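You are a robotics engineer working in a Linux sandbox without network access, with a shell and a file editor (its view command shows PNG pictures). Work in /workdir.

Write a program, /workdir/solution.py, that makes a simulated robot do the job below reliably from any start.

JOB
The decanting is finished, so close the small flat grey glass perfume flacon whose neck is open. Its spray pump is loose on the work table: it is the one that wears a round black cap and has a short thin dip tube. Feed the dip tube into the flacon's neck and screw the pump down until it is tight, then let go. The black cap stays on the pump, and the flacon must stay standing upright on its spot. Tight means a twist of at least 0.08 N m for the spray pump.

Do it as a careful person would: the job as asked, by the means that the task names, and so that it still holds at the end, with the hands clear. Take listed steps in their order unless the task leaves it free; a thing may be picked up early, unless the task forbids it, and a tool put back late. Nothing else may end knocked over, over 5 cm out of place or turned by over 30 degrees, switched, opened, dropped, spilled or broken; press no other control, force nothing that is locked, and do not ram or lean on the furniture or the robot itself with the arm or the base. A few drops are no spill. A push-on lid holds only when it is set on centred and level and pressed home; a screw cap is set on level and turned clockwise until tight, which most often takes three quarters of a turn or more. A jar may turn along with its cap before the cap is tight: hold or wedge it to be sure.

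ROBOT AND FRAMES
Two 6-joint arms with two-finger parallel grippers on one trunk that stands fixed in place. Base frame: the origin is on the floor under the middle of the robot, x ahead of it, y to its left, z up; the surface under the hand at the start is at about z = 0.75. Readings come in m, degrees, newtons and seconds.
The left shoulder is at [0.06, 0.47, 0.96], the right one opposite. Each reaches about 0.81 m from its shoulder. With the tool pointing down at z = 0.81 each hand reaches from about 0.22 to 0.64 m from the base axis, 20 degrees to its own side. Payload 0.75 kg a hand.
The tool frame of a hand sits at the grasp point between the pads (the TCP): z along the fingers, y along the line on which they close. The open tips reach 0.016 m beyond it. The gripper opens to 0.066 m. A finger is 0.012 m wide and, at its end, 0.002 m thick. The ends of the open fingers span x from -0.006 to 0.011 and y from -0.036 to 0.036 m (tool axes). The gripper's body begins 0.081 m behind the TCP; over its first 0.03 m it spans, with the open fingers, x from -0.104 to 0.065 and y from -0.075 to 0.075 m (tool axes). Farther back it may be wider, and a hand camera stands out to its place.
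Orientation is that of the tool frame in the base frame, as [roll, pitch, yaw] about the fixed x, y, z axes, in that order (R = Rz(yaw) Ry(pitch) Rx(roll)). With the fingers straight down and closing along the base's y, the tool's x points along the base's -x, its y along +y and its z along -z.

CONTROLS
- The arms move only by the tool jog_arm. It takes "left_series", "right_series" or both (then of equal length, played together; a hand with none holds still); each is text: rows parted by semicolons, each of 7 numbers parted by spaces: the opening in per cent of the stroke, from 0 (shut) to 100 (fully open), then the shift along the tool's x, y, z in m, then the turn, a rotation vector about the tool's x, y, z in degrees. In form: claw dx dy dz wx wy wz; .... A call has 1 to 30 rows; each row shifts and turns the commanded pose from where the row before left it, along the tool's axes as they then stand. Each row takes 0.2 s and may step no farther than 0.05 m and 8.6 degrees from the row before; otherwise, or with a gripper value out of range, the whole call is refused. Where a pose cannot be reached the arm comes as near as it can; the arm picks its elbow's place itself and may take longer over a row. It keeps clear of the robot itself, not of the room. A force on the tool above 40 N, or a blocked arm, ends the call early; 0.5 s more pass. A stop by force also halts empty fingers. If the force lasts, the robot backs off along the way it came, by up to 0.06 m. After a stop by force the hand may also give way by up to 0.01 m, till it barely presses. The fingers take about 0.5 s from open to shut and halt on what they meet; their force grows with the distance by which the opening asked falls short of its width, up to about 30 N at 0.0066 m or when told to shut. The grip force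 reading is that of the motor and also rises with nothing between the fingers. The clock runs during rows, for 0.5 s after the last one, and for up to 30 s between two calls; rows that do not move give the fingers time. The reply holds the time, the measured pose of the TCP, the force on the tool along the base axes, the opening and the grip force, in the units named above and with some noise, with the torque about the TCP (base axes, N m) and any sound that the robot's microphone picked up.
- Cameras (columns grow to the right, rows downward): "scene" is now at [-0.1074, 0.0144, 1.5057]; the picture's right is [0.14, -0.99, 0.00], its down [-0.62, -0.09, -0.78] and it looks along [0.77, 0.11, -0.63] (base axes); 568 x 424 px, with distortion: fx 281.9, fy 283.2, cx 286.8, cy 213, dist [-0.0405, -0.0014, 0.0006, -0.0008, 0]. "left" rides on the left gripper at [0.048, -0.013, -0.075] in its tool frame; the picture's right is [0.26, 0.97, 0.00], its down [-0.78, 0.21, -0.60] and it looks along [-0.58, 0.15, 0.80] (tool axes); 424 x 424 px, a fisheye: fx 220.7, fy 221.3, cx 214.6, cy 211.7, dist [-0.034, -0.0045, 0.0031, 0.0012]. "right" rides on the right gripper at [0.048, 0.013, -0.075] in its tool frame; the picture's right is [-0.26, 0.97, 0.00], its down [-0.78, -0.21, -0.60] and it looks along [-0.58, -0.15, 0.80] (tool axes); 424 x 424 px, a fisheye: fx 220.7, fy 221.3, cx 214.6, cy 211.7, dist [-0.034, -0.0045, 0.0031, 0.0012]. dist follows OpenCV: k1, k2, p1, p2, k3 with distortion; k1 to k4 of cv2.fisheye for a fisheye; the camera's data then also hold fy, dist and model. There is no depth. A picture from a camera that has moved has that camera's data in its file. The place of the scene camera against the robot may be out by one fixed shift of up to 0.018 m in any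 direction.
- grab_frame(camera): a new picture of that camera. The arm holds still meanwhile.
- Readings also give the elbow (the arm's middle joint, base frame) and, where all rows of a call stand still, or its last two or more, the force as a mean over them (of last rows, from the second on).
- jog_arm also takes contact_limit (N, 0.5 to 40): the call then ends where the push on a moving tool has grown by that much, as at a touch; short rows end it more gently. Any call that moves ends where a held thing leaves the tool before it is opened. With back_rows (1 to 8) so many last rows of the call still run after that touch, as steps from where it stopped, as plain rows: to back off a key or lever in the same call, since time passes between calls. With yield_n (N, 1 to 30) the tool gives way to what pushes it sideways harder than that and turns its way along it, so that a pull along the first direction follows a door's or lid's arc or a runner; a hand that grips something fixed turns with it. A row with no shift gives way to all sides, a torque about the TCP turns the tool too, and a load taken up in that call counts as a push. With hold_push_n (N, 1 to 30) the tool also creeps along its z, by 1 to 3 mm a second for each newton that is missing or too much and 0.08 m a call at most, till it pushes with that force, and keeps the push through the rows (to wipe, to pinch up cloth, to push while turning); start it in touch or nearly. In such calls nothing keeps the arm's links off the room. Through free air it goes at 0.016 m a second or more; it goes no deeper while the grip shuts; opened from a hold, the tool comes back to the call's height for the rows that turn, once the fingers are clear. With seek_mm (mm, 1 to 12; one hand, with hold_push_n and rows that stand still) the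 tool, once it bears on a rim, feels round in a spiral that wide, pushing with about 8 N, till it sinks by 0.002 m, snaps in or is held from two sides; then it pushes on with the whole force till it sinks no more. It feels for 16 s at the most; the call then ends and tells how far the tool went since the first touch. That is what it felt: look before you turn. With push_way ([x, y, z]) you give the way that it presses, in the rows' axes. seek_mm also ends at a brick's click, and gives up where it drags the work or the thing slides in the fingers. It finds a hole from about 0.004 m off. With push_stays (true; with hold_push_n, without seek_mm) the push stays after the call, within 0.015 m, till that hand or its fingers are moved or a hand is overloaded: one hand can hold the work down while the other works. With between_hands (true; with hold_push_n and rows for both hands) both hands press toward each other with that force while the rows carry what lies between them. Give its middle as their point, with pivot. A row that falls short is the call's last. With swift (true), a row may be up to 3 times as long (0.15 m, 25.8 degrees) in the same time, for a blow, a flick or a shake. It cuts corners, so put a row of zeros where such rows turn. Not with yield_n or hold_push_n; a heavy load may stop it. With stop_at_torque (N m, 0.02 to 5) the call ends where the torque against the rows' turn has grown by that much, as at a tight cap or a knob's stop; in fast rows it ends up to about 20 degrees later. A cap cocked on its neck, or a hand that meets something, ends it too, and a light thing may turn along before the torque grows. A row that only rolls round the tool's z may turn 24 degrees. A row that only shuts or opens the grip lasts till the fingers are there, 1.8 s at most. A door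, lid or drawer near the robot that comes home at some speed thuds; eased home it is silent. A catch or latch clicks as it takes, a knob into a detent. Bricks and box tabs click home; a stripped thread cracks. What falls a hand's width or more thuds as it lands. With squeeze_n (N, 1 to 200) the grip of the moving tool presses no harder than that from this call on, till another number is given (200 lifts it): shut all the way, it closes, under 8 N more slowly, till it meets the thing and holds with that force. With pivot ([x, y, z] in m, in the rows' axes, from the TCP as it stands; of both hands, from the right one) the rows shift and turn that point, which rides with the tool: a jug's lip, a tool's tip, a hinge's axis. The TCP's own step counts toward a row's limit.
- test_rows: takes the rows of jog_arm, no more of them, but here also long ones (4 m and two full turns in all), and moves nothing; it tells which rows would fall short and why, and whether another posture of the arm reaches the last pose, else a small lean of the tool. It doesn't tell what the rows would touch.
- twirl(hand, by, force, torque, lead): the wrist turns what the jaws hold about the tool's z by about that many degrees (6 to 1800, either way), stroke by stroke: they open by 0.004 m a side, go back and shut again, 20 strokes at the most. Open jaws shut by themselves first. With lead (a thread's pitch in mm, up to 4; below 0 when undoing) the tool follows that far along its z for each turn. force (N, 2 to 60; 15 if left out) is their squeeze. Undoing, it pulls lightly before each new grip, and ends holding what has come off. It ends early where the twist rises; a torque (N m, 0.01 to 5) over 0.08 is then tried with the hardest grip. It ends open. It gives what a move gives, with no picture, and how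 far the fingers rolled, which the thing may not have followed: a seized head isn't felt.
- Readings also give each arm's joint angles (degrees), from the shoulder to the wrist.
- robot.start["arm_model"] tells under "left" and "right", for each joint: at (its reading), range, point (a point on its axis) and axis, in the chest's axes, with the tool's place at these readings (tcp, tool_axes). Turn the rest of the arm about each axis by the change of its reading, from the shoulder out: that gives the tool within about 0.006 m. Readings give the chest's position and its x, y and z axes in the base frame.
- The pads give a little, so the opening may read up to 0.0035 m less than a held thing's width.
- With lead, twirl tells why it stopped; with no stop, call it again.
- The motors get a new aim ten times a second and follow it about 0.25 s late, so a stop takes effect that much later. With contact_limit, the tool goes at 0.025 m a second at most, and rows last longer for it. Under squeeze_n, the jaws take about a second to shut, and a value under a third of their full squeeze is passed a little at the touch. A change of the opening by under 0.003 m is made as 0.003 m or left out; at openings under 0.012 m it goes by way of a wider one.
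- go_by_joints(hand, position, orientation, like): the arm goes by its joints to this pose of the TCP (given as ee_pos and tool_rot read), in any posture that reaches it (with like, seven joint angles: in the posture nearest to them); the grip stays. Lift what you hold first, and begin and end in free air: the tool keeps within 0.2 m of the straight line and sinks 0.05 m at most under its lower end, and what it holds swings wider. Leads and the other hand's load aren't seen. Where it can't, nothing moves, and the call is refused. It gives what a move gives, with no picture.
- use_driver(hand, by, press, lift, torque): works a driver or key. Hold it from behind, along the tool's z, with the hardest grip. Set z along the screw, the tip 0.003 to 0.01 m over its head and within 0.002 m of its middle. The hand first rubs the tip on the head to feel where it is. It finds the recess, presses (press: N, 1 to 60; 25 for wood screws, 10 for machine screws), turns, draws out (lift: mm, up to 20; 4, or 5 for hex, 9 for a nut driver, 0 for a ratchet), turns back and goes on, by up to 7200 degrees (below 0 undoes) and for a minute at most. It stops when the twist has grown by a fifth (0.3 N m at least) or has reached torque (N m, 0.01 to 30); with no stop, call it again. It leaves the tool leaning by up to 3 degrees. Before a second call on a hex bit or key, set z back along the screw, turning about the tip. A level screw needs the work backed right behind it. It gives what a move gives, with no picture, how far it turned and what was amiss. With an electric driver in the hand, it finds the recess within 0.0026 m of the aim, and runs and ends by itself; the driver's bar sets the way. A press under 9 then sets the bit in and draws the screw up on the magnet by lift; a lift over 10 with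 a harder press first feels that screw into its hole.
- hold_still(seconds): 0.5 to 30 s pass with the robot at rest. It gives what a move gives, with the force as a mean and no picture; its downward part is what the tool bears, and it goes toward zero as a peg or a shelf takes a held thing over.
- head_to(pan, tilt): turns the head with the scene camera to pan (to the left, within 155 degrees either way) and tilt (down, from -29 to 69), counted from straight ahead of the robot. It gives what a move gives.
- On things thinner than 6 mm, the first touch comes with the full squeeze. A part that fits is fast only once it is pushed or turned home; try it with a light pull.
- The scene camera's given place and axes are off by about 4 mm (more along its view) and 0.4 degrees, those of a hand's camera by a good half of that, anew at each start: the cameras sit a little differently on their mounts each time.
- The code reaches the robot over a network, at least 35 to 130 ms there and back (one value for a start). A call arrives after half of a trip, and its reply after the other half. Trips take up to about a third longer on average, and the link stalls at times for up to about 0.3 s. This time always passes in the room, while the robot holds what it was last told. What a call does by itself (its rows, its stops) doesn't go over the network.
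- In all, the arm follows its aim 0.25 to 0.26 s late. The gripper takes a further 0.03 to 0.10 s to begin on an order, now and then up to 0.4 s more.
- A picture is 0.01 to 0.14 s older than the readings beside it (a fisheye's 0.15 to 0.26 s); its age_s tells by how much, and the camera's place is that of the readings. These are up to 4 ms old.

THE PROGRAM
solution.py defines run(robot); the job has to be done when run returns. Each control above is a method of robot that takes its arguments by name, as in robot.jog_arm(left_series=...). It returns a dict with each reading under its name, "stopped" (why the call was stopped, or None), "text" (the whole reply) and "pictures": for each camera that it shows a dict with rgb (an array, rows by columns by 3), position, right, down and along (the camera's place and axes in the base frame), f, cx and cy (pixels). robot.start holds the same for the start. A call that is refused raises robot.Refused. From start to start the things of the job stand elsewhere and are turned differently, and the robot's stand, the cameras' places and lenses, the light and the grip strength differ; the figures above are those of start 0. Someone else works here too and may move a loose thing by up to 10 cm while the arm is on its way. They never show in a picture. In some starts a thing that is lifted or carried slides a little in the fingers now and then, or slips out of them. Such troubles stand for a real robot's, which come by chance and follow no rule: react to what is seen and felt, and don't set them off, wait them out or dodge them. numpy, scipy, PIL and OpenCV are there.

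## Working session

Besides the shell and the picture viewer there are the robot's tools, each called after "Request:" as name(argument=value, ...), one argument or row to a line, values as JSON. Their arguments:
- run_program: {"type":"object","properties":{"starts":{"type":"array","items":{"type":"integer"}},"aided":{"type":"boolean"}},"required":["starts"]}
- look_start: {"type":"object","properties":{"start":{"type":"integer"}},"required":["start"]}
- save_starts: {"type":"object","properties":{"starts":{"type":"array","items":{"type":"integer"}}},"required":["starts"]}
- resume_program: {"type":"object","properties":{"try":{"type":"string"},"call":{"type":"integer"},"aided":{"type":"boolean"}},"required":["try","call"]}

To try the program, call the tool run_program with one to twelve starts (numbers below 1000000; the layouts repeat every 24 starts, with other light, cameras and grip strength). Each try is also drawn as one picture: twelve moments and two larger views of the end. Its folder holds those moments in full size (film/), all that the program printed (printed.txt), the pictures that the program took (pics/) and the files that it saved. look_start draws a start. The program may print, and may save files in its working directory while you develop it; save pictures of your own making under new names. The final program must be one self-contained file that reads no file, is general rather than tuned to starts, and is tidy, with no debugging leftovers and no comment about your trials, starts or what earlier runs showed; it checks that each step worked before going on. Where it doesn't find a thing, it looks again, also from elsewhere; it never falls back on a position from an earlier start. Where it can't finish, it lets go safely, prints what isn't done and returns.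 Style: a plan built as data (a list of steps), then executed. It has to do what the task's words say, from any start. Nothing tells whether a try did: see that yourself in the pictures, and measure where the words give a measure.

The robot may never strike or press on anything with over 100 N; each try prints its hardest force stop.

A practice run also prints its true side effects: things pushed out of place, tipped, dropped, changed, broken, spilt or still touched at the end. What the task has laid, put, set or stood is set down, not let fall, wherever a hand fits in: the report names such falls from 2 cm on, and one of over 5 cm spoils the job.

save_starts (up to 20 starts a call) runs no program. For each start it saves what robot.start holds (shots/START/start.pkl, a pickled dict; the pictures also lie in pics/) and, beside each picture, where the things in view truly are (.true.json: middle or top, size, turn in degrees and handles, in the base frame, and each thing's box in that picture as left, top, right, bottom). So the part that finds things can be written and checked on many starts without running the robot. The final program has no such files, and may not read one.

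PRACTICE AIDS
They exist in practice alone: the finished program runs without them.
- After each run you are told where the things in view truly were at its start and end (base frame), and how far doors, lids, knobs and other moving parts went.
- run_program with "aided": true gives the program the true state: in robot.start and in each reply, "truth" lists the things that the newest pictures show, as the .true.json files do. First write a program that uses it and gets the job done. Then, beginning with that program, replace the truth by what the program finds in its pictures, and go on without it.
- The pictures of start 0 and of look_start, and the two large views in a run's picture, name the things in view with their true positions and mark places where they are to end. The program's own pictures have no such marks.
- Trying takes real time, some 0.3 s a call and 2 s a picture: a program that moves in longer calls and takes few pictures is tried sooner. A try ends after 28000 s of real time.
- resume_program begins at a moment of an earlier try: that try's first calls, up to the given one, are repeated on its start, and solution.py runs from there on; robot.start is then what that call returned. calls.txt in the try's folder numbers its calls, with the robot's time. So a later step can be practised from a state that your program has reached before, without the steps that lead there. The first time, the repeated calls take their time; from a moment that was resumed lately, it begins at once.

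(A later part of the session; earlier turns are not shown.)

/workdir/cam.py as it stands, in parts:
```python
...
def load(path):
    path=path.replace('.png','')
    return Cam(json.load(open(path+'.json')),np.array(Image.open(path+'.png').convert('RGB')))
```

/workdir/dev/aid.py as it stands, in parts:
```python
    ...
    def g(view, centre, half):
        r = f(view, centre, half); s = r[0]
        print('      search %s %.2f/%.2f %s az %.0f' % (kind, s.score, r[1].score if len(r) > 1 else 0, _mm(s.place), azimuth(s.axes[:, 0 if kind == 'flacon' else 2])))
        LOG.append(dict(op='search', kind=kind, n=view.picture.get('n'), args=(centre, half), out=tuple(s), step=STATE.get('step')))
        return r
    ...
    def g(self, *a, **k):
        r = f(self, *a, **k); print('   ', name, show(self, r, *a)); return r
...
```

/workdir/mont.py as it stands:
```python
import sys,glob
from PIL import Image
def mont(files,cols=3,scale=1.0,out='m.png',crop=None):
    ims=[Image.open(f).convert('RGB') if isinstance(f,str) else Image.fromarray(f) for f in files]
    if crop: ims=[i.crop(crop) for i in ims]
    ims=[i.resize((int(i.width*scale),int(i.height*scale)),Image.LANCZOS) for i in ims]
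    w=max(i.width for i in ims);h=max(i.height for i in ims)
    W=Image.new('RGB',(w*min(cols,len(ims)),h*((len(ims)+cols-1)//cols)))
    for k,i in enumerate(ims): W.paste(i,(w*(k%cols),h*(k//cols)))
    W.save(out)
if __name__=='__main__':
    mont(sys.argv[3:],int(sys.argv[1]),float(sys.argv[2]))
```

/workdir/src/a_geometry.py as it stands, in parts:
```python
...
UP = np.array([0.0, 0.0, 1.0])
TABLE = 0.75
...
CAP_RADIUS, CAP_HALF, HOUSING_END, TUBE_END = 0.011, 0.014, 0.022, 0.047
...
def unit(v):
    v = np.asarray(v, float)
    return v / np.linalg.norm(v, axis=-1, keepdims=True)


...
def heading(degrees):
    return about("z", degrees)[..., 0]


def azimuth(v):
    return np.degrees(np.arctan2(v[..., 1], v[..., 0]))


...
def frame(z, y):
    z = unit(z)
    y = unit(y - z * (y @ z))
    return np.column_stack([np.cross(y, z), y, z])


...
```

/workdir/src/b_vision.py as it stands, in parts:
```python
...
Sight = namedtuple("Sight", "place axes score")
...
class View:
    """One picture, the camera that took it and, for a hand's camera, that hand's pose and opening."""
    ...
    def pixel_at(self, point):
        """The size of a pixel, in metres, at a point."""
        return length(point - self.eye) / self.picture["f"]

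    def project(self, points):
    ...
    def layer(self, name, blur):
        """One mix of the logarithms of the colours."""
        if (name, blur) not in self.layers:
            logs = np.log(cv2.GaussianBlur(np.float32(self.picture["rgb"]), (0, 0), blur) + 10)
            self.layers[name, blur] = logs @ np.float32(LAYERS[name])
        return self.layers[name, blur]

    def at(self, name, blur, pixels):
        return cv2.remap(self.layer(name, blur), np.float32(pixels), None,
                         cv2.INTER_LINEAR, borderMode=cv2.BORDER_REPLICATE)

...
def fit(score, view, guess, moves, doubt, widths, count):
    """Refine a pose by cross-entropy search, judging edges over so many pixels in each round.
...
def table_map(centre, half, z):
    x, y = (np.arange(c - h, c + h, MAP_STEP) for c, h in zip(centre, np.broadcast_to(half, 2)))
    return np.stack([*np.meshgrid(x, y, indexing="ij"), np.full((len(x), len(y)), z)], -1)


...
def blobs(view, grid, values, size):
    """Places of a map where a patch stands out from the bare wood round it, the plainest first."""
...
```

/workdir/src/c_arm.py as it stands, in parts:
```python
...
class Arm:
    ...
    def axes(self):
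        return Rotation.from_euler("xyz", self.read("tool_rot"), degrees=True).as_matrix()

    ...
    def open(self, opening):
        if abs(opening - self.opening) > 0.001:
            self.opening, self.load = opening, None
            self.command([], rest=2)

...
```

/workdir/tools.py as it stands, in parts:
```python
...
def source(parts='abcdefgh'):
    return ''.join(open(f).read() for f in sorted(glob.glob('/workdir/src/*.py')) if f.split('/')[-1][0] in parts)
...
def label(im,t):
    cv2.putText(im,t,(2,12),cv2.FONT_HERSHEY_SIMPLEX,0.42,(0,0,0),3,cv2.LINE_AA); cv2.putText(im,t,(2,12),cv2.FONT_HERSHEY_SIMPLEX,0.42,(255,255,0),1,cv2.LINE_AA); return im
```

Request:
run_program(
  starts=[24,25,26,28,31,47],
  aided=true,
)

```text
start 24: the program ran to its end; ended at 73 s after 51 calls; force stops 0; side effects: none; picture: runs/022_start24/film.png
truly, at the start (base frame, m): small perfume flacon middle [0.462, -0.038, 0.776], turned -108.0 degrees; round flacon cap middle [0.524, -0.03, 0.76], turned -114.0 degrees; test tube middle [0.652, 0.092, 0.832], turned 90.0 degrees; test tube middle [0.653, 0.117, 0.832], turned 90.0 degrees; test tube middle [0.65, 0.067, 0.832], turned 90.0 degrees; test tube middle [0.648, 0.042, 0.832], turned 90.0 degrees; test tube middle [0.646, 0.017, 0.832], turned 90.0 degrees; toner cap middle [0.651, -0.314, 0.918], turned 178.0 degrees; flacon cap middle [0.633, -0.121, 0.764], turned 84.0 degrees; flacon cap middle [0.629, -0.229, 0.764], turned 93.0 degrees; white wiping cloth middle [0.525, 0.37, 0.754], its own corners [[0.588, 0.313, 0.754], [0.571, 0.442, 0.754], [0.462, 0.427, 0.754], [0.48, 0.298, 0.755]], 100% lying open; test tube rack middle [0.663, 0.054, 0.786], turned 86.0 degrees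; large storage basket middle [0.526, 0.432, 0.83], turned 89.0 degrees; toner bottle middle [0.651, -0.314, 0.835], turned 178.0 degrees; dropper cap middle [0.696, -0.051, 0.806], turned 125.0 degrees; sample cap middle [0.683, -0.289, 0.815], turned 90.0 degrees
truly, at the end (base frame, m): small perfume flacon middle [0.46, -0.038, 0.776], turned -110.0 degrees; round flacon cap middle [0.42, -0.142, 0.76], turned -135.0 degrees; spray pump middle [0.402, -0.124, 0.76], turned -135.0 degrees; flacon cap middle [0.633, -0.121, 0.764], turned 84.0 degrees; flacon cap middle [0.629, -0.229, 0.764], turned 93.0 degrees; test tube middle [0.646, 0.017, 0.832], turned 90.0 degrees; toner bottle middle [0.651, -0.314, 0.835], turned 178.0 degrees; black perfume flacon middle [0.686, -0.127, 0.764], turned 84.0 degrees; green perfume flacon middle [0.681, -0.226, 0.764], turned 93.0 degrees; dropper cap middle [0.696, -0.051, 0.806], turned 125.0 degrees; test tube middle [0.648, 0.042, 0.832], turned 90.0 degrees; sample cap middle [0.683, -0.289, 0.815], turned 90.0 degrees; dropper bottle middle [0.696, -0.051, 0.785], turned 125.0 degrees; white-capped sample tube middle [0.683, -0.289, 0.781], turned 90.0 degrees; test tube middle [0.65, 0.067, 0.832], turned 90.0 degrees; sample cap middle [0.692, -0.311, 0.814], turned 90.0 degrees
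not done: the pump is not where it was seen

start 25: the program ran to its end; ended at 201 s after 169 calls; force stops 0; side effects: none; picture: runs/022_start25/film.png
truly, at the start (base frame, m): small perfume flacon middle [0.37, -0.11, 0.776], turned -68.0 degrees; toner cap middle [0.601, -0.264, 0.918], turned 178.0 degrees; spray pump middle [0.451, 0.03, 0.76], turned -114.0 degrees; round flacon cap middle [0.474, 0.02, 0.76], turned -114.0 degrees; toner bottle middle [0.601, -0.264, 0.835], turned 178.0 degrees; test tube middle [0.596, 0.067, 0.832], turned 90.0 degrees; test tube middle [0.598, 0.092, 0.832], turned 90.0 degrees; test tube middle [0.6, 0.117, 0.832], turned 90.0 degrees; test tube middle [0.602, 0.142, 0.832], turned 90.0 degrees; test tube middle [0.603, 0.167, 0.832], turned 90.0 degrees; flacon cap middle [0.579, -0.179, 0.764], turned 93.0 degrees; sample cap middle [0.633, -0.239, 0.815], turned 90.0 degrees; square sample cap middle [0.631, 0.14, 0.842], turned 86.0 degrees; sample cap middle [0.642, -0.261, 0.814], turned 90.0 degrees; square sample cap middle [0.632, 0.165, 0.838], turned 98.0 degrees; lettered box lid middle [0.472, -0.504, 0.778], turned 91.0 degrees
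truly, at the end (base frame, m): small perfume flacon middle [0.37, -0.114, 0.776], turned -67.0 degrees; round flacon cap middle [0.37, -0.114, 0.811], turned -153.0 degrees; spray pump middle [0.37, -0.114, 0.786], turned -153.0 degrees; flacon cap middle [0.579, -0.179, 0.764], turned 93.0 degrees; toner bottle middle [0.601, -0.264, 0.835], turned 178.0 degrees; flacon cap middle [0.583, -0.071, 0.764], turned 84.0 degrees; toner cap middle [0.601, -0.264, 0.918], turned 178.0 degrees; white-capped sample tube middle [0.633, -0.239, 0.781], turned 90.0 degrees; green perfume flacon middle [0.631, -0.176, 0.764], turned 93.0 degrees; black perfume flacon middle [0.636, -0.077, 0.764], turned 84.0 degrees; test tube middle [0.596, 0.067, 0.832], turned 90.0 degrees; dropper cap middle [0.646, -0.001, 0.806], turned 125.0 degrees; test tube middle [0.598, 0.092, 0.832], turned 90.0 degrees; lettered box lid middle [0.472, -0.504, 0.778], turned 91.0 degrees; silver button middle [0.693, -0.121, 0.756], slid to -0.0 (shut 0.0, open 0.003); flat gift box middle [0.472, -0.504, 0.77], turned 91.0 degrees
truly, parts that move: silver button slides from 0 (shut) to 3 (open) mm: -0 at the start, -0 to -0 on the way, -0 at the end
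  [169 t=201] right C[ 370 -114  811] y-153 t0 F[ 370 -114  776] y-67 t0 P[ 370 -114  786] y-153 t0

start 26: the program ran to its end; ended at 157 s after 128 calls; force stops 0; side effects: none; picture: runs/022_start26/film.png
truly, at the start (base frame, m): small perfume flacon middle [0.291, -0.074, 0.776], turned -40.0 degrees; toner cap middle [0.601, -0.264, 0.918], turned 178.0 degrees; toner bottle middle [0.601, -0.264, 0.835], turned 178.0 degrees; flacon cap middle [0.579, -0.179, 0.764], turned 93.0 degrees; sample cap middle [0.633, -0.239, 0.815], turned 90.0 degrees; round flacon cap middle [0.474, 0.02, 0.76], turned -114.0 degrees; flacon cap middle [0.583, -0.071, 0.764], turned 84.0 degrees; white-capped sample tube middle [0.633, -0.239, 0.781], turned 90.0 degrees; green perfume flacon middle [0.631, -0.176, 0.764], turned 93.0 degrees; dropper cap middle [0.647, 0.0, 0.806], turned 125.0 degrees; black perfume flacon middle [0.636, -0.077, 0.764], turned 84.0 degrees; test tube middle [0.596, 0.067, 0.832], turned 90.0 degrees; test tube middle [0.598, 0.092, 0.832], turned 90.0 degrees; lettered box lid middle [0.472, -0.504, 0.778], turned 91.0 degrees; dropper bottle middle [0.647, 0.0, 0.785], turned 125.0 degrees; dropper cap middle [0.666, 0.035, 0.804], turned 120.0 degrees
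truly, at the end (base frame, m): small perfume flacon middle [0.291, -0.074, 0.776], turned -40.0 degrees; round flacon cap middle [0.291, -0.074, 0.811], turned -33.0 degrees; flacon cap middle [0.583, -0.071, 0.764], turned 84.0 degrees; test tube middle [0.596, 0.067, 0.832], turned 90.0 degrees; test tube middle [0.598, 0.092, 0.832], turned 90.0 degrees; test tube middle [0.6, 0.117, 0.832], turned 90.0 degrees; test tube rack middle [0.613, 0.104, 0.786], turned 86.0 degrees; test tube middle [0.602, 0.142, 0.832], turned 90.0 degrees; dropper cap middle [0.647, 0.0, 0.806], turned 125.0 degrees; dropper bottle middle [0.647, 0.0, 0.785], turned 125.0 degrees; test tube middle [0.603, 0.167, 0.832], turned 90.0 degrees; black perfume flacon middle [0.636, -0.077, 0.764], turned 84.0 degrees; dropper cap middle [0.666, 0.035, 0.804], turned 120.0 degrees; dropper bottle middle [0.666, 0.035, 0.783], turned 120.0 degrees; toner cap middle [0.601, -0.264, 0.918], turned 178.0 degrees; toner bottle middle [0.601, -0.264, 0.835], turned 178.0 degrees
  [128 t=157] left C[291 -74 811] y-33 t0 F[291 -74 776] y-40 t0 P[291 -74 786] y-33 t0

start 28: the program ran to its end; ended at 138 s after 118 calls; force stops 0; side effects: none; picture: runs/022_start28/film.png
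truly, at the start (base frame, m): small perfume flacon middle [0.444, 0.059, 0.776], turned 131.0 degrees; test tube middle [0.653, 0.217, 0.832], turned 90.0 degrees; test tube middle [0.652, 0.192, 0.832], turned 90.0 degrees; test tube middle [0.65, 0.167, 0.832], turned 90.0 degrees; square sample cap middle [0.681, 0.19, 0.842], turned 86.0 degrees; test tube middle [0.648, 0.142, 0.832], turned 90.0 degrees; large storage basket middle [0.526, 0.532, 0.83], turned 89.0 degrees; slim glass vial middle [0.68, 0.396, 0.819], turned 88.0 degrees; white wiping cloth middle [0.525, 0.47, 0.754], its own corners [[0.588, 0.413, 0.754], [0.571, 0.542, 0.754], [0.462, 0.527, 0.754], [0.48, 0.398, 0.755]], 100% lying open; test tube middle [0.646, 0.117, 0.832], turned 90.0 degrees; slim glass vial middle [0.681, 0.414, 0.819], turned 88.0 degrees; slim glass vial middle [0.683, 0.433, 0.819], turned 88.0 degrees; sample cap middle [0.5, 0.57, 0.818], turned 90.0 degrees; spray pump middle [0.501, 0.08, 0.76], turned -114.0 degrees; slim glass vial middle [0.685, 0.452, 0.819], turned 88.0 degrees; test tube rack middle [0.663, 0.154, 0.786], turned 86.0 degrees
truly, at the end (base frame, m): small perfume flacon middle [0.446, 0.059, 0.776], turned 131.0 degrees; round flacon cap middle [0.446, 0.059, 0.811], turned -126.0 degrees; spray pump middle [0.446, 0.059, 0.786], turned -126.0 degrees; flacon cap middle [0.633, -0.021, 0.764], turned 84.0 degrees; test tube middle [0.646, 0.117, 0.832], turned 90.0 degrees; flacon cap middle [0.629, -0.129, 0.764], turned 93.0 degrees; test tube middle [0.648, 0.142, 0.832], turned 90.0 degrees; test tube middle [0.65, 0.167, 0.832], turned 90.0 degrees; test tube middle [0.652, 0.192, 0.832], turned 90.0 degrees; dropper cap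 middle [0.696, 0.049, 0.806], turned 125.0 degrees; wide sample cap middle [0.677, 0.14, 0.82], turned 90.0 degrees; test tube rack middle [0.663, 0.154, 0.786], turned 86.0 degrees; black perfume flacon middle [0.686, -0.027, 0.764], turned 84.0 degrees; toner cap middle [0.651, -0.214, 0.918], turned 178.0 degrees; test tube middle [0.653, 0.217, 0.832], turned 90.0 degrees; gold-capped sample vial middle [0.677, 0.14, 0.787], turned 90.0 degrees
  [118 t=138] right C[446  59 811] y-126 t0 F[446  59 776] y131 t0 P[446  59 786] y-126 t0

start 31: the program ran to its end; ended at 119 s after 81 calls; force stops 0; side effects: flacon grey overcap is still touched; picture: runs/022_start31/film.png
truly, at the start (base frame, m): small perfume flacon middle [0.559, -0.114, 0.776], turned -80.0 degrees; toner cap middle [0.651, -0.264, 0.918], turned 178.0 degrees; round flacon cap middle [0.524, 0.02, 0.76], turned -114.0 degrees; toner bottle middle [0.651, -0.264, 0.835], turned 178.0 degrees; flacon cap middle [0.629, -0.179, 0.764], turned 93.0 degrees; test tube middle [0.646, 0.067, 0.832], turned 90.0 degrees; test tube middle [0.648, 0.092, 0.832], turned 90.0 degrees; test tube middle [0.65, 0.117, 0.832], turned 90.0 degrees; test tube middle [0.652, 0.142, 0.832], turned 90.0 degrees; sample cap middle [0.683, -0.239, 0.815], turned 90.0 degrees; test tube middle [0.653, 0.167, 0.832], turned 90.0 degrees; flacon cap middle [0.633, -0.071, 0.764], turned 84.0 degrees; sample cap middle [0.692, -0.261, 0.814], turned 90.0 degrees; white-capped sample tube middle [0.683, -0.239, 0.781], turned 90.0 degrees; square sample cap middle [0.682, 0.165, 0.838], turned 98.0 degrees; wide sample cap middle [0.708, -0.26, 0.813], turned 90.0 degrees
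truly, at the end (base frame, m): small perfume flacon middle [0.559, -0.114, 0.776], turned -80.0 degrees; round flacon cap middle [0.531, -0.149, 0.871], turned -20.0 degrees; spray pump middle [0.531, -0.151, 0.846], turned -20.0 degrees; flacon cap middle [0.629, -0.179, 0.764], turned 93.0 degrees; flacon cap middle [0.633, -0.071, 0.764], turned 84.0 degrees; toner cap middle [0.651, -0.264, 0.918], turned 178.0 degrees; toner bottle middle [0.651, -0.264, 0.835], turned 178.0 degrees; sample cap middle [0.683, -0.239, 0.815], turned 90.0 degrees; green perfume flacon middle [0.681, -0.176, 0.764], turned 93.0 degrees; white-capped sample tube middle [0.683, -0.239, 0.781], turned 90.0 degrees; sample cap middle [0.692, -0.261, 0.814], turned 90.0 degrees; black perfume flacon middle [0.686, -0.077, 0.764], turned 84.0 degrees; wide sample cap middle [0.708, -0.26, 0.813], turned 90.0 degrees; test tube middle [0.646, 0.067, 0.832], turned 90.0 degrees; yellow-capped sample tube middle [0.692, -0.261, 0.781], turned 90.0 degrees; wide frosted sample tube middle [0.708, -0.26, 0.78], turned 90.0 degrees
not done: the flacon is not where it was seen

start 47: the program ran to its end; ended at 116 s after 83 calls; force stops 0; side effects: flacon grey overcap is still touched; picture: runs/022_start47/film.png
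truly, at the start (base frame, m): small perfume flacon middle [0.512, 0.004, 0.776], turned -107.0 degrees; round flacon cap middle [0.474, 0.07, 0.76], turned -114.0 degrees; test tube middle [0.6, 0.167, 0.832], turned 90.0 degrees; test tube middle [0.598, 0.142, 0.832], turned 90.0 degrees; test tube middle [0.602, 0.192, 0.832], turned 90.0 degrees; toner cap middle [0.601, -0.214, 0.918], turned 178.0 degrees; test tube middle [0.596, 0.117, 0.832], turned 90.0 degrees; test tube middle [0.603, 0.217, 0.832], turned 90.0 degrees; test tube rack middle [0.613, 0.154, 0.786], turned 86.0 degrees; toner bottle middle [0.601, -0.214, 0.835], turned 178.0 degrees; flacon cap middle [0.579, -0.129, 0.764], turned 93.0 degrees; flacon cap middle [0.583, -0.021, 0.764], turned 84.0 degrees; dropper cap middle [0.646, 0.049, 0.806], turned 125.0 degrees
truly, at the end (base frame, m): small perfume flacon middle [0.512, 0.004, 0.776], turned -107.0 degrees; round flacon cap middle [0.502, -0.055, 0.874], turned -28.0 degrees; spray pump middle [0.503, -0.056, 0.849], turned -28.0 degrees; flacon cap middle [0.583, -0.021, 0.764], turned 84.0 degrees; flacon cap middle [0.579, -0.129, 0.764], turned 93.0 degrees; black perfume flacon middle [0.636, -0.027, 0.764], turned 84.0 degrees; toner cap middle [0.601, -0.214, 0.918], turned 178.0 degrees; dropper cap middle [0.646, 0.049, 0.806], turned 125.0 degrees; green perfume flacon middle [0.631, -0.126, 0.764], turned 93.0 degrees; toner bottle middle [0.601, -0.214, 0.835], turned 178.0 degrees; sample cap middle [0.633, -0.189, 0.815], turned 90.0 degrees; test tube middle [0.596, 0.117, 0.832], turned 90.0 degrees; dropper bottle middle [0.646, 0.049, 0.785], turned 125.0 degrees; white-capped sample tube middle [0.633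, -0.189, 0.781], turned 90.0 degrees; sample cap middle [0.642, -0.211, 0.814], turned 90.0 degrees; test tube middle [0.598, 0.142, 0.832], turned 90.0 degrees
truly, parts that move: silver button slides from 0 (shut) to 3 (open) mm: -0 at the start, -0 to -0 on the way, -0 at the end
not done: the flacon is not where it was seen
```

```bash
cd /workdir; for s in 24 25 26 28 31 47; do echo "#### $s"; sed -n '/^hold the pump/,$p' runs/022_start$s/debug.txt | grep -E 'sight_mouth|lower|not done|Error|stop|line ' | cut -c1-170; tail -1 runs/022_start$s/debug.txt | cut -c1-150; done
```

```text
#### 24
not done: the pump is not where it was seen
#### 25
    sight_mouth way [  7.4   5.6 -62.4] tube [ 0.108  0.042 -0.993] TRUE [  6.   4. -60.] [ 0.08  0.   -1.  ] t6
    sight_mouth way [  1.7  -3.5 -53.9] tube [ 0.034 -0.031 -0.999] TRUE [ -2.  -3. -53.] [-0.04 -0.04 -1.  ] t2
    sight_mouth way [  2.2  -1.3 -52.3] tube [ 0.025 -0.01  -1.   ] TRUE [ -1.   0. -51.] [-0.04  0.   -1.  ] t3
    sight_mouth way [  0.7  -0.3 -53.7] tube [ 0.003 -0.014 -1.   ] TRUE [ -2.   1. -53.] [-0.04  0.   -1.  ] t3
    sight_mouth way [ -0.7   1.6 -41. ] tube [ 0.001 -0.007 -1.   ] TRUE [ -3.   2. -38.] [-0.04  0.   -1.  ] t3
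    lower True by 3.4 [ 359.9 -113.4  831.3] [-1.  4.  6.] call 118
    lower True by 6.2 [ 362.3 -115.3  830.9] [-3.  4.  6.] call 128
    lower True by 2.7 [ 359.6 -114.1  831.2] [ 0. -0.  5.] call 138
    lower True by 3.0 [ 360.7 -113.3  832.6] [ 2. -1.  4.] call 147
    lower True by 16.5 [ 360.  -114.2  818.6] [ 2. -5.  4.] call 164
  [169 t=201] right C[ 370 -114  811] y-153 t0 F[ 370 -114  776] y-67 t0 P[ 370 -114  786] y-153 t0
#### 26
    sight_mouth way [ -3.8  -0.1 -63.8] tube [-0.058  0.076 -0.995] TRUE [ -3.   0. -65.] [-0.04  0.08 -1.  ] t5
    sight_mouth way [ -1.4   1.2 -57.9] tube [-0.     0.011 -1.   ] TRUE [ -1.   1. -58.] [ 0.  0. -1.] t1
    sight_mouth way [ -1.    0.1 -56.3] tube [ 0.002  0.018 -1.   ] TRUE [  0.  -1. -57.] [ 0.04  0.   -1.  ] t1
    sight_mouth way [  0.7   1.  -55.1] tube [ 0.003  0.023 -1.   ] TRUE [  2.   1. -55.] [ 0.04  0.   -1.  ] t1
    sight_mouth way [  0.4   1.2 -38.3] tube [-0.002  0.045 -0.999] TRUE [  1.   0. -38.] [ 0.  0. -1.] t1
    lower True by 7.3 [303.1 -75.6 833.5] [-0.  1.  5.] call 105
    lower True by 9.9 [304.1 -76.8 826.9] [-10.  -7.   7.] call 123
  [128 t=157] left C[291 -74 811] y-33 t0 F[291 -74 776] y-40 t0 P[291 -74 786] y-33 t0
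#### 28
    sight_mouth way [  3.3   6.3 -65.9] tube [-0.094  0.094 -0.991] TRUE [  3.   2. -60.] [-0.12  0.08 -0.99] t8
    sight_mouth way [  0.4  -1.1 -55.9] tube [-0.    -0.005 -1.   ] TRUE [  0.  -4. -52.] [ 0.  0. -1.] t1
    sight_mouth way [  0.6  -1.8 -36.3] tube [ 0.008 -0.016 -1.   ] TRUE [  1.  -3. -34.] [ 0.  0. -1.] t1
    lower True by 2.7 [432.   63.8 826. ] [-6. 13.  9.] call 97
    lower True by 16.0 [433.6  61.9 813. ] [-9. 13. 11.] call 113
  [118 t=138] right C[446  59 811] y-126 t0 F[446  59 776] y131 t0 P[446  59 786] y-126 t0
#### 31
not done: the flacon is not where it was seen
not done: the flacon is not where it was seen
#### 47
not done: the flacon is not where it was seen
not done: the flacon is not where it was seen
```

```bash
cd /workdir; sed -n '/^lay the pump/,$p' runs/022_start24/debug.txt | cut -c1-150; for s in 31 47; do tail -6 runs/022_start$s/debug.txt | cut -c1-150; done;  sed -n '/^feed the tube/,$p' runs/022_start25/debug.txt | grep -v '^      ' | cut -c1-150
```

```text
lay the pump within reach
== call 6 t 12.4
    plan_feed_grip (np.float64(inf), 'left')
    plan_carry (np.float64(8.6), 'right', [-15, 0, -16])
  [9 t=24] right C[524 -30 760] y-114 t90 F[462 -38 776] y-108 t0 P[501 -20 760] y-114 t90
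      search pump 1.26/0.25 [522.7 -32.8 755.8] az 157
      pump 1.26 moved [-0.   0.  -0.4] err [-1.4 -2.7 -4.5] ax [-0.92  0.39  0.  ]
      search flacon 0.26/0.12 [461.3 -41.9 799.2] az 73
    plan_carry (np.float64(7.5), 'right', [-10, 0, -16])
    move right to [517.1 -34.3 827.8] miss [-3.2 -0.6 -7.5] F [22. 24. -4.] call 11
    move right to [517.1 -34.3 795.8] miss [-1.   0.4  0.5] F [4. 4. 4.] call 13
  [14 t=29] right C[524 -30 760] y-114 t90 F[462 -38 776] y-108 t0 P[501 -20 760] y-114 t90
      pump 1.31 moved [ 1.3 -0.8  0.4] err [-0.1 -3.5 -4.1] ax [-0.92  0.4   0.  ]
    move right to [518.4 -35.  779.2] miss [0.9 1.  1.8] F [-16. -20.   4.] call 19
  [20 t=34] right C[524 -30 760] y-114 t90 F[462 -38 776] y-108 t0 P[501 -20 760] y-114 t90
      pump 1.26 moved [ 0.4  2.5 -5.2] err [ 0.3 -1.  -9.3] ax [-0.92  0.39  0.  ]
    move right to [518.8 -32.6 770.1] miss [0.7 2.1 5.2] F [6. 5. 7.] call 21
    lower True by 2.8 [521.6 -31.5 772.5] [-17. -20.   9.] call 25
    press 0 [522.4 -30.8 772. ] F [20. 18.  1.]
  [27 t=41] right C[524 -30 760] y-114 t90 F[461 -38 776] y-109 t0 P[501 -20 760] y-114 t90
      pump 1.34 moved [ 0.8 -3.4  6. ] err [ 1.1 -4.5 -3.4] ax [-0.91  0.41  0.  ]
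    shut ('right', 0.0203, array([ 0.5195, -0.0296,  0.7713]), array([ 2.4, -0.2,  0. ]))
    move right to [519.5 -29.6 846.3] miss [ -2.1  -1.5 -13.9] F [-2. -2. -9.] call 29
  [30 t=43] right C[521 -24 822] y-115 t90 F[460 -38 776] y-110 t0 P[498 -14 822] y-115 t90
      pump 1.12 moved [-0.5  1.   0.5] err [ 0.7 -4.  -2.7] ax [-0.92  0.39  0.03]
      pump 1.12 moved [-0.4  1.   0.5] err [ 0.7 -4.  -2.7] ax [-0.92  0.39  0.04]
  [32 t=46] right C[ 421 -143  847] y-136 t91 F[460 -38 776] y-110 t0 P[ 403 -125  847] y-136 t91
      pump 1.19 moved [-1.3 -0.8 -0.6] err [-0.6 -6.8 -4.3] ax [-0.68  0.73  0.05]
      pump 1.19 moved [-1.3 -0.9 -0.6] err [-0.6 -6.8 -4.3] ax [-0.68  0.73  0.05]
    move right to [ 416.1 -150.5  786.6] miss [0.3 1.  3.3] F [-6. -8.  5.] call 33
    lower True by 19.3 [ 417.1 -149.   770.6] [-3. -0. 11.] call 43
    press 0 [ 417.1 -148.9  770.7] F [ 3.  5. -1.]
    move right to [ 417.7 -149.   846.3] miss [-2.  -3.4 -4.5] F [ -1.  -2. -10.] call 47
  [48 t=64] right C[ 420 -142  760] y-135 t90 F[460 -38 776] y-110 t0 P[ 402 -124  760] y-135 t90
      search pump 1.30/0.14 [ 417.7 -147.8  755.8] az 134
      pump 1.30 moved [ 0.   0.1 -0.2] err [-2.2 -5.8 -4.4] ax [-0.7   0.71  0.  ]
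    plan_feed_grip (np.float64(0.0), 'right')
take the pump by its cap
== call 48 t 64.2
    plan_feed_grip (np.float64(0.0), 'right')
  [51 t=72] right C[ 420 -142  760] y-135 t90 F[460 -38 776] y-110 t0 P[ 402 -124  760] y-135 t90
      search pump 0.36/0.31 [ 415.3 -143.5  763.6] az -44
      search pump 0.36/0.32 [ 415.3 -143.5  763.6] az -44
not done: the pump is not where it was seen
hold the pump over the neck
== call 76 t 102.0
    plan_feed (np.int64(80), array([ 0.486, -0.058,  0.823]), array([ 0.75, -0.43, -0.5 ]), array([ 0.43, -0.25,  0.87]))
  [81 t=119] left C[ 531 -149  871] y-20 t5 F[ 559 -114  776] y-80 t0 P[ 531 -151  846] y-20 t5
      search flacon 0.17/0.03 [ 548.9 -101.9  814.3] az 49
not done: the flacon is not where it was seen
hold the pump over the neck
== call 78 t 99.3
    plan_feed (np.int64(80), array([0.441, 0.014, 0.823]), array([ 0.84, -0.22, -0.5 ]), array([ 0.48, -0.13,  0.87]))
  [83 t=116] left C[502 -55 874] y-28 t3 F[512   4 776] y-107 t0 P[503 -56 849] y-28 t3
      search flacon 0.25/0.05 [521.3  26.4 796.5] az 76
not done: the flacon is not where it was seen
feed the tube into the neck
== call 89 t 123.6
  [90 t=124] left C[ 364 -114  862] y-153 t6 F[ 370 -110  776] y-68 t0 P[ 366 -114  837] y-153 t6
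  [91 t=124] right C[ 364 -114  862] y-153 t6 F[ 370 -110  776] y-68 t0 P[ 366 -114  837] y-153 t6
    sight_mouth way [  7.4   5.6 -62.4] tube [ 0.108  0.042 -0.993] TRUE [  6.   4. -60.] [ 0.08  0.   -1.  ] t6
    move left to [ 357.7 -108.7  861.5] miss [ 0.2  0.5 -0.2] F [  4. -13.  -7.] call 95
  [96 t=129] left C[ 372 -107  854] y-153 t2 F[ 370 -110  776] y-68 t0 P[ 371 -108  829] y-153 t2
  [97 t=129] right C[ 372 -107  855] y-153 t2 F[ 370 -110  776] y-68 t0 P[ 371 -108  829] y-153 t2
    sight_mouth way [  1.7  -3.5 -53.9] tube [ 0.034 -0.031 -0.999] TRUE [ -2.  -3. -53.] [-0.04 -0.04 -1.  ] t2
    move left to [ 359.9 -112.   862.8] miss [-1.1  0.2 -2. ] F [-4. 18.  2.] call 102
  [103 t=134] left C[ 371 -110  853] y-152 t3 F[ 370 -110  776] y-68 t0 P[ 370 -110  828] y-152 t3
  [104 t=134] right C[ 371 -110  853] y-152 t3 F[ 370 -110  776] y-68 t0 P[ 370 -110  828] y-152 t3
    sight_mouth way [  2.2  -1.3 -52.3] tube [ 0.025 -0.01  -1.   ] TRUE [ -1.   0. -51.] [-0.04  0.   -1.  ] t3
    move left to [ 359.8 -112.6  863.1] miss [-0.3  0.  -0.6] F [-6. 14.  2.] call 106
  [107 t=137] left C[ 372 -111  855] y-152 t3 F[ 370 -110  776] y-68 t0 P[ 371 -111  829] y-152 t3
  [108 t=137] right C[ 372 -111  855] y-152 t3 F[ 370 -110  776] y-68 t0 P[ 371 -111  829] y-152 t3
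    sight_mouth way [  0.7  -0.3 -53.7] tube [ 0.003 -0.014 -1.   ] TRUE [ -2.   1. -53.] [-0.04  0.   -1.  ] t3
    move left to [ 360.1 -112.3  845.8] miss [ 0.2 -1.6  2.8] F [ 0. -3.  4.] call 109
sink the pump onto the neck
== call 109 t 138.5
  [110 t=138] left C[ 373 -112  840] y-153 t3 F[ 370 -110  776] y-68 t0 P[ 371 -112  815] y-153 t3
  [111 t=138] right C[ 373 -112  840] y-153 t3 F[ 370 -110  776] y-68 t0 P[ 372 -112  815] y-153 t3
    sight_mouth way [ -0.7   1.6 -41. ] tube [ 0.001 -0.007 -1.   ] TRUE [ -3.   2. -38.] [-0.04  0.   -1.  ] t3
    move left to [ 359.6 -112.2  834.6] miss [ 0.2 -0.4  0.1] F [ 2. -3.  5.] call 112
    lower True by 3.4 [ 359.9 -113.4  831.3] [-1.  4.  6.] call 118
    move left to [ 359.9 -113.4  833.8] miss [-0.1 -0.2 -1.8] F [ 3. -4. -5.] call 119
    move left to [ 361.  -112.2  833.8] miss [ 1.  -2.4  3.3] F [  7. -19.  -8.] call 124
    lower True by 6.2 [ 362.3 -115.3  830.9] [-3.  4.  6.] call 128
    move left to [ 362.3 -115.3  833.4] miss [-0.1 -1.1 -0.6] F [-1. -2. -6.] call 129
    move left to [ 358.2 -112.2  833.4] miss [0.1 0.1 0.5] F [ 2. -8. -7.] call 134
    lower True by 2.7 [ 359.6 -114.1  831.2] [ 0. -0.  5.] call 138
    move left to [ 359.6 -114.1  833.7] miss [-0.7  0.1 -2. ] F [-2.  6. -5.] call 139
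    move left to [ 360.3 -111.   833.7] miss [-0.  -1.1  1.9] F [  4. -15.  -8.] call 144
    lower True by 3.0 [ 360.7 -113.3  832.6] [ 2. -1.  4.] call 147
    move left to [ 360.7 -113.3  835.1] miss [-0.2  0.5 -2.7] F [-1.  4. -4.] call 148
    move left to [ 358.9 -113.4  835.1] miss [0.5 0.1 0. ] F [ 3. -4. -8.] call 153
    lower True by 16.5 [ 360.  -114.2  818.6] [ 2. -5.  4.] call 164
leave the pump on the neck
== call 164 t 195.9
    press 0 [ 359.5 -114.5  818.6] F [-1.  5. -0.]
    move left to [ 346.9 -105.8  891.6] miss [ 0.9 -0.3 -6.6] F [  6. -17.  -7.] call 168
look
== call 168 t 201.0
  [169 t=201] right C[ 370 -114  811] y-153 t0 F[ 370 -114  776] y-67 t0 P[ 370 -114  786] y-153 t0
```

```bash
cd /workdir; cat > t_last.py <<'E'
from tools import *
import sys
ims=[]
for a in sys.argv[1:]:
    run,k=a.split(':'); L,P=pickle.load(open(glob.glob(f'runs/{run}/log.pkl')[0],'rb'))
    ns=[int(x) for x in k.split(',')] if not k.startswith('-') else sorted(P)[int(k):]
    for n in ns: ims.append(label(P[n]['rgb'].copy(),'%s %d %s'%(run,n,P[n].get('cam'))))
mont(ims,3 if len(ims)<7 else 4,1.1 if len(ims)<7 else 0.9)
E
python t_last.py 022_start24:-2 022_start31:-2 022_start47:-2
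```

```text
(no output)
```

View /workdir/m.png

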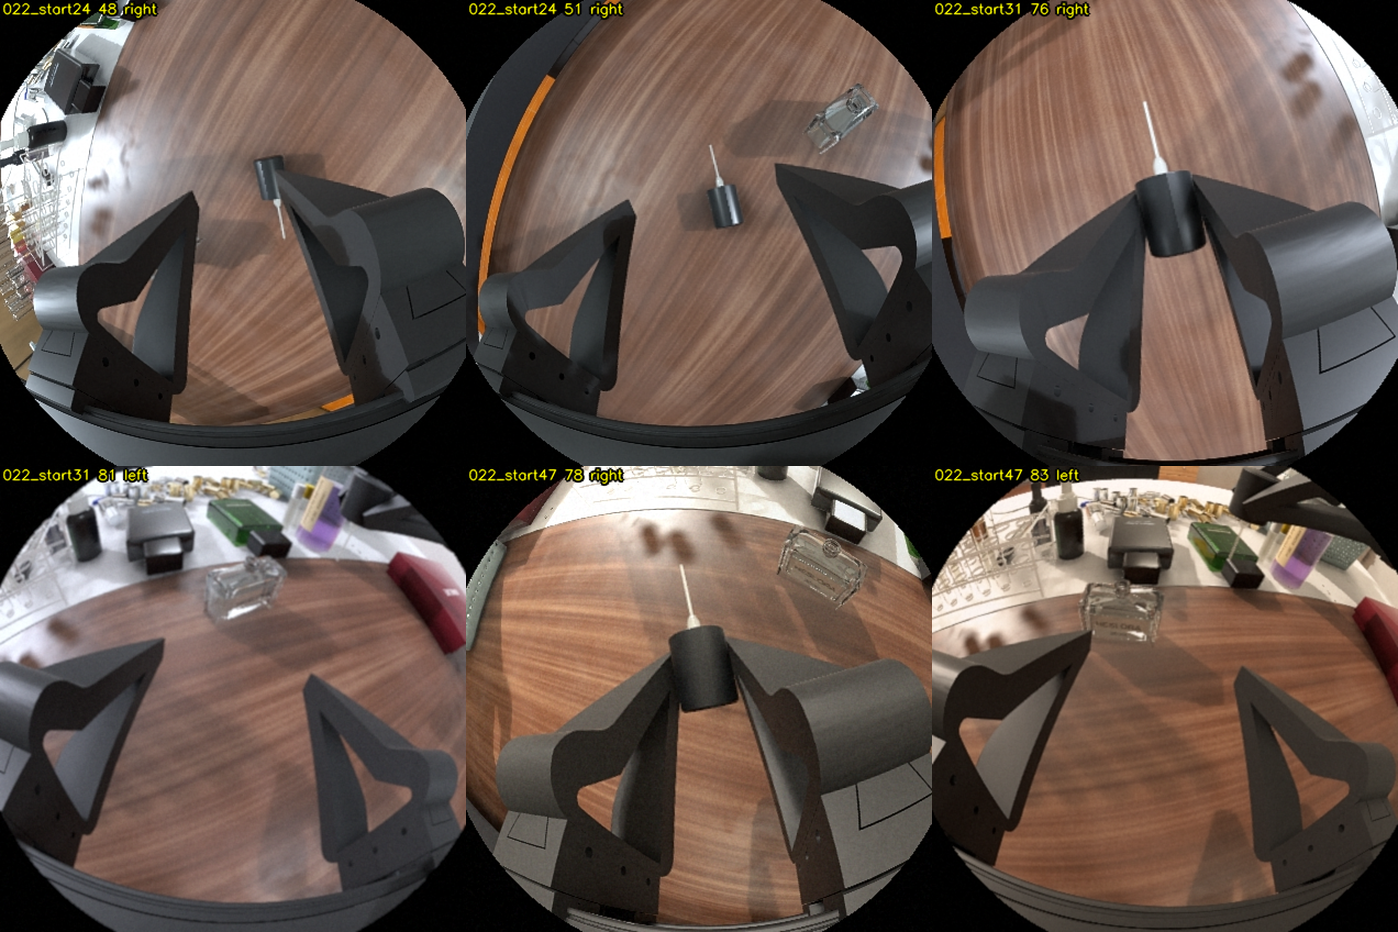

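```bash
cd /workdir; cat > t_v.py <<'E'
from tools import *
import sys
exec(source('ab'))
def crop(v,P,half=0.06,n=256):
    a=unit(P-v.eye); r=unit(np.cross(a,UP)); d=np.cross(a,r); g=np.linspace(-half,half,n)
    G=P+g[None,:,None]*r+g[:,None,None]*d; uv=v.project(G).astype(np.float32)
    rgb=cv2.remap(v.picture['rgb'],uv,None,cv2.INTER_CUBIC)
    f=cv2.GaussianBlur(np.float32(v.picture['rgb']),(0,0),0.9)
    gr=cv2.remap(1-v.layer('grey',0.9)/v.wood_tint,uv,None,cv2.INTER_LINEAR)
    L=v.layer('light',0.8); e=np.hypot(cv2.Sobel(L,cv2.CV_32F,1,0),cv2.Sobel(L,cv2.CV_32F,0,1))/8
    e=cv2.remap(e,uv,None,cv2.INTER_LINEAR)
    g3=lambda x:np.uint8(np.repeat(np.clip(x,0,1)[...,None],3,-1)*255)
    return [rgb,g3(0.2+0.6*gr),g3(e/0.15)]
ims=[]
for run,n in [('022_start31',81),('022_start47',83),('022_start25',90),('022_start25',91),('022_start28',89),('022_start28',90),('021_start28',72),('022_start24',9)]:
    L,P=pickle.load(open(f'runs/{run}/log.pkl','rb'))
    n=min(P,key=lambda k:abs(k-n)); v=View(P[n],P[n]['hand'])
    ims+=crop(v,P[n]['truth']['F'][0]+0.02*UP); label(ims[-3],'%s %d'%(run,n))
mont(ims,6,1)
E
python t_v.py
```

```text
(no output)
```

View /workdir/m.png

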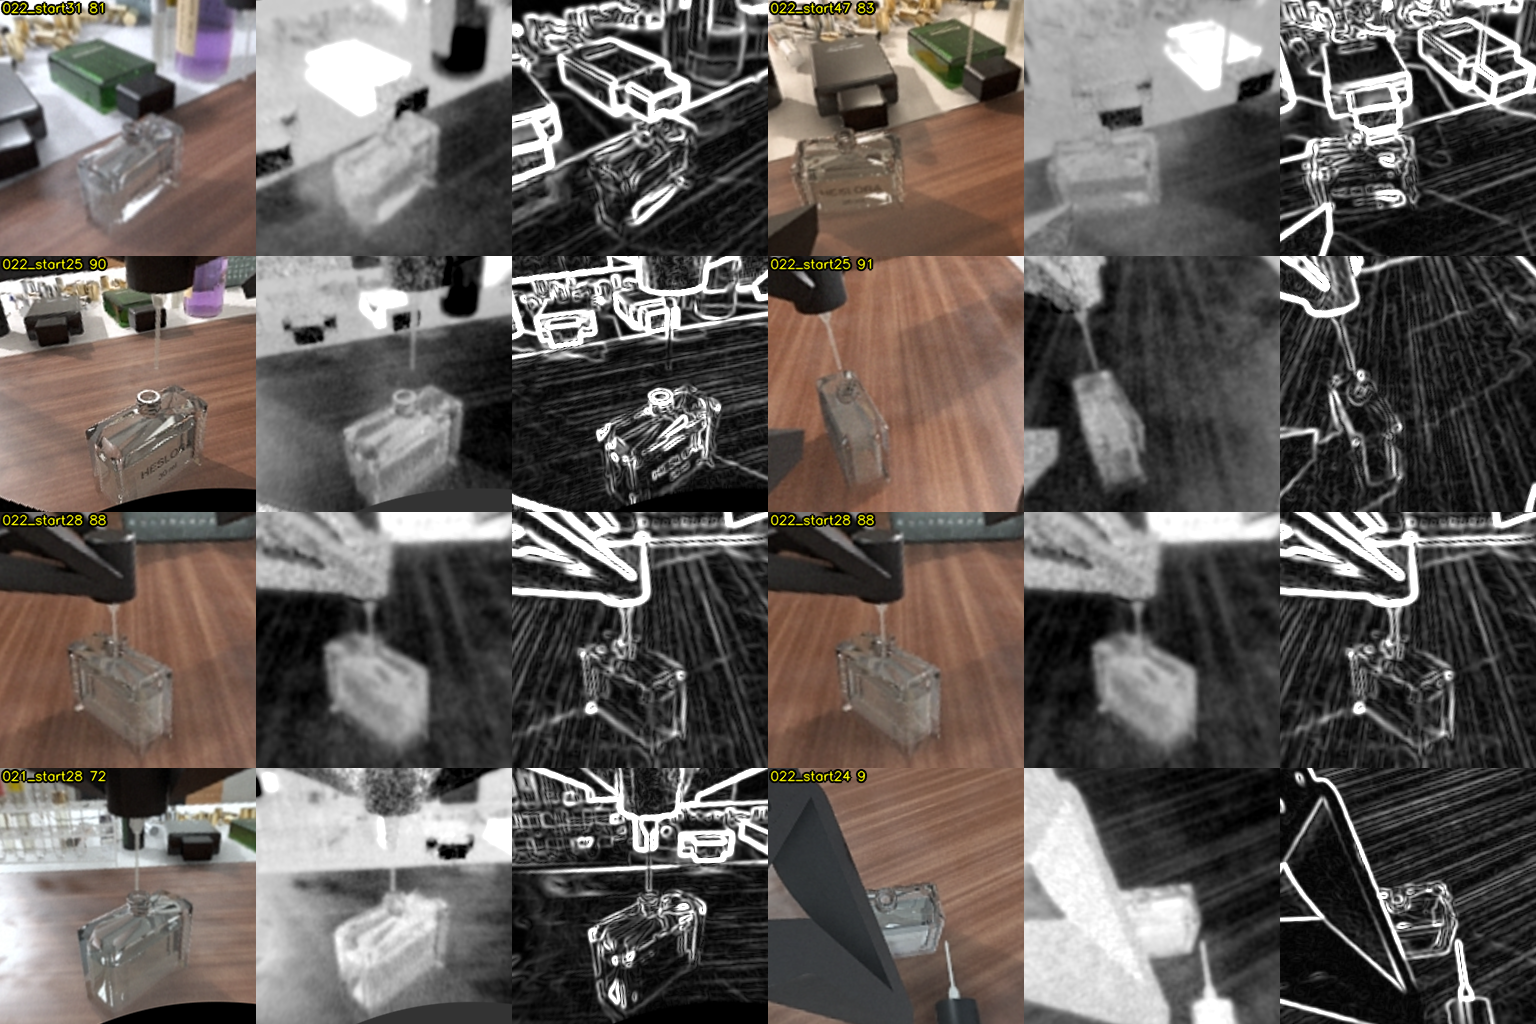

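```bash
cd /workdir; ls runs/022_start25; sed -n '120,126p' runs/022_start25/calls.txt | cut -c1-400
```

```text
calls.txt
debug.txt
film
film.png
log.pkl
pics
printed.txt
solution.py
120 148.5 s jog_arm
121 149.5 s jog_arm
122 150.5 s jog_arm
123 151.5 s jog_arm
124 152.5 s jog_arm
125 153.7 s jog_arm
126 155.0 s jog_arm
```

```bash
cd /workdir; cat > t_v.py <<'E'
from tools import *
exec(source('ab'))
L,P=pickle.load(open('runs/022_start24/log.pkl','rb')); p=P[51]; v=View(p,p['hand']); print(p['truth'])
c=p['truth']['C'][0]
grid = table_map(c, 0.05, TABLE + CAP_RADIUS)
spots = blobs(v, grid, -v.at("red", 0.6, v.project(grid)), 0.02); print(spots)
spot=spots[0]; pixel=v.pixel_at(spot); widths = [max(1.0, round(2 * w / pixel) / 2) for w in (0.003, 0.002, 0.001)]; print(widths)
for a in range(0,360,30):
    s=fit(pump_score,v,Sight(spot,frame(heading(a),UP),0),np.diag([0.004, 0.004, 0, 0, 0, 12]),2.5,widths[:1]*3,60)
    t=fit(pump_score,v,s,np.diag([0.003, 0.003, 0.006, 0, 0, 8]),[3.3, 3.3, 1, 1, 1, 3.8], np.repeat(widths, 3), 120)
    print(a,s.place,round(azimuth(s.axes[:,2])),round(s.score,2),t.place,round(azimuth(t.axes[:,2])),round(t.score,2))
E
python t_v.py
```

```text
{'F': (array([ 0.46 , -0.038,  0.776]), -110.0, 0), 'C': (array([ 0.42 , -0.142,  0.76 ]), -135.0, 90), 'P': (array([ 0.402, -0.124,  0.76 ]), -135.0, 90)}
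[[ 0.416 -0.144  0.761]
 [ 0.446 -0.092  0.761]
 [ 0.406 -0.092  0.761]]
[3.5, 2.5, 1.0]
0 [ 0.4137 -0.145   0.761 ] -26 0.34 [ 0.4152 -0.1436  0.7647] -45 0.36
30 [ 0.4133 -0.1485  0.761 ] 28 0.28 [ 0.413  -0.1475  0.7547] 22 0.08
60 [ 0.4124 -0.1458  0.761 ] 52 0.26 [ 0.4149 -0.147   0.7639] 44 0.27
90 [ 0.4122 -0.1459  0.761 ] 83 0.25 [ 0.4133 -0.1465  0.7599] 87 0.13
120 [ 0.414  -0.1419  0.761 ] 123 0.64 [ 0.4184 -0.1352  0.7544] 136 0.95
150 [ 0.4143 -0.1438  0.761 ] 137 0.47 [ 0.421  -0.137   0.7658] 136 1.04
180 [ 0.4135 -0.1441  0.761 ] 139 0.42 [ 0.4148 -0.1428  0.7614] 136 0.39
210 [ 0.4135 -0.1476  0.761 ] -140 0.34 [ 0.4146 -0.1474  0.7544] -137 0.3
240 [ 0.4137 -0.1476  0.761 ] -130 0.33 [ 0.4146 -0.1474  0.7528] -138 0.3
270 [ 0.4124 -0.1435  0.761 ] -71 0.34 [ 0.4152 -0.1435  0.7645] -45 0.36
300 [ 0.414  -0.1432  0.761 ] -48 0.47 [ 0.4153 -0.1436  0.7652] -44 0.36
330 [ 0.415  -0.1437  0.761 ] -41 0.48 [ 0.4151 -0.1434  0.7631] -46 0.37
```

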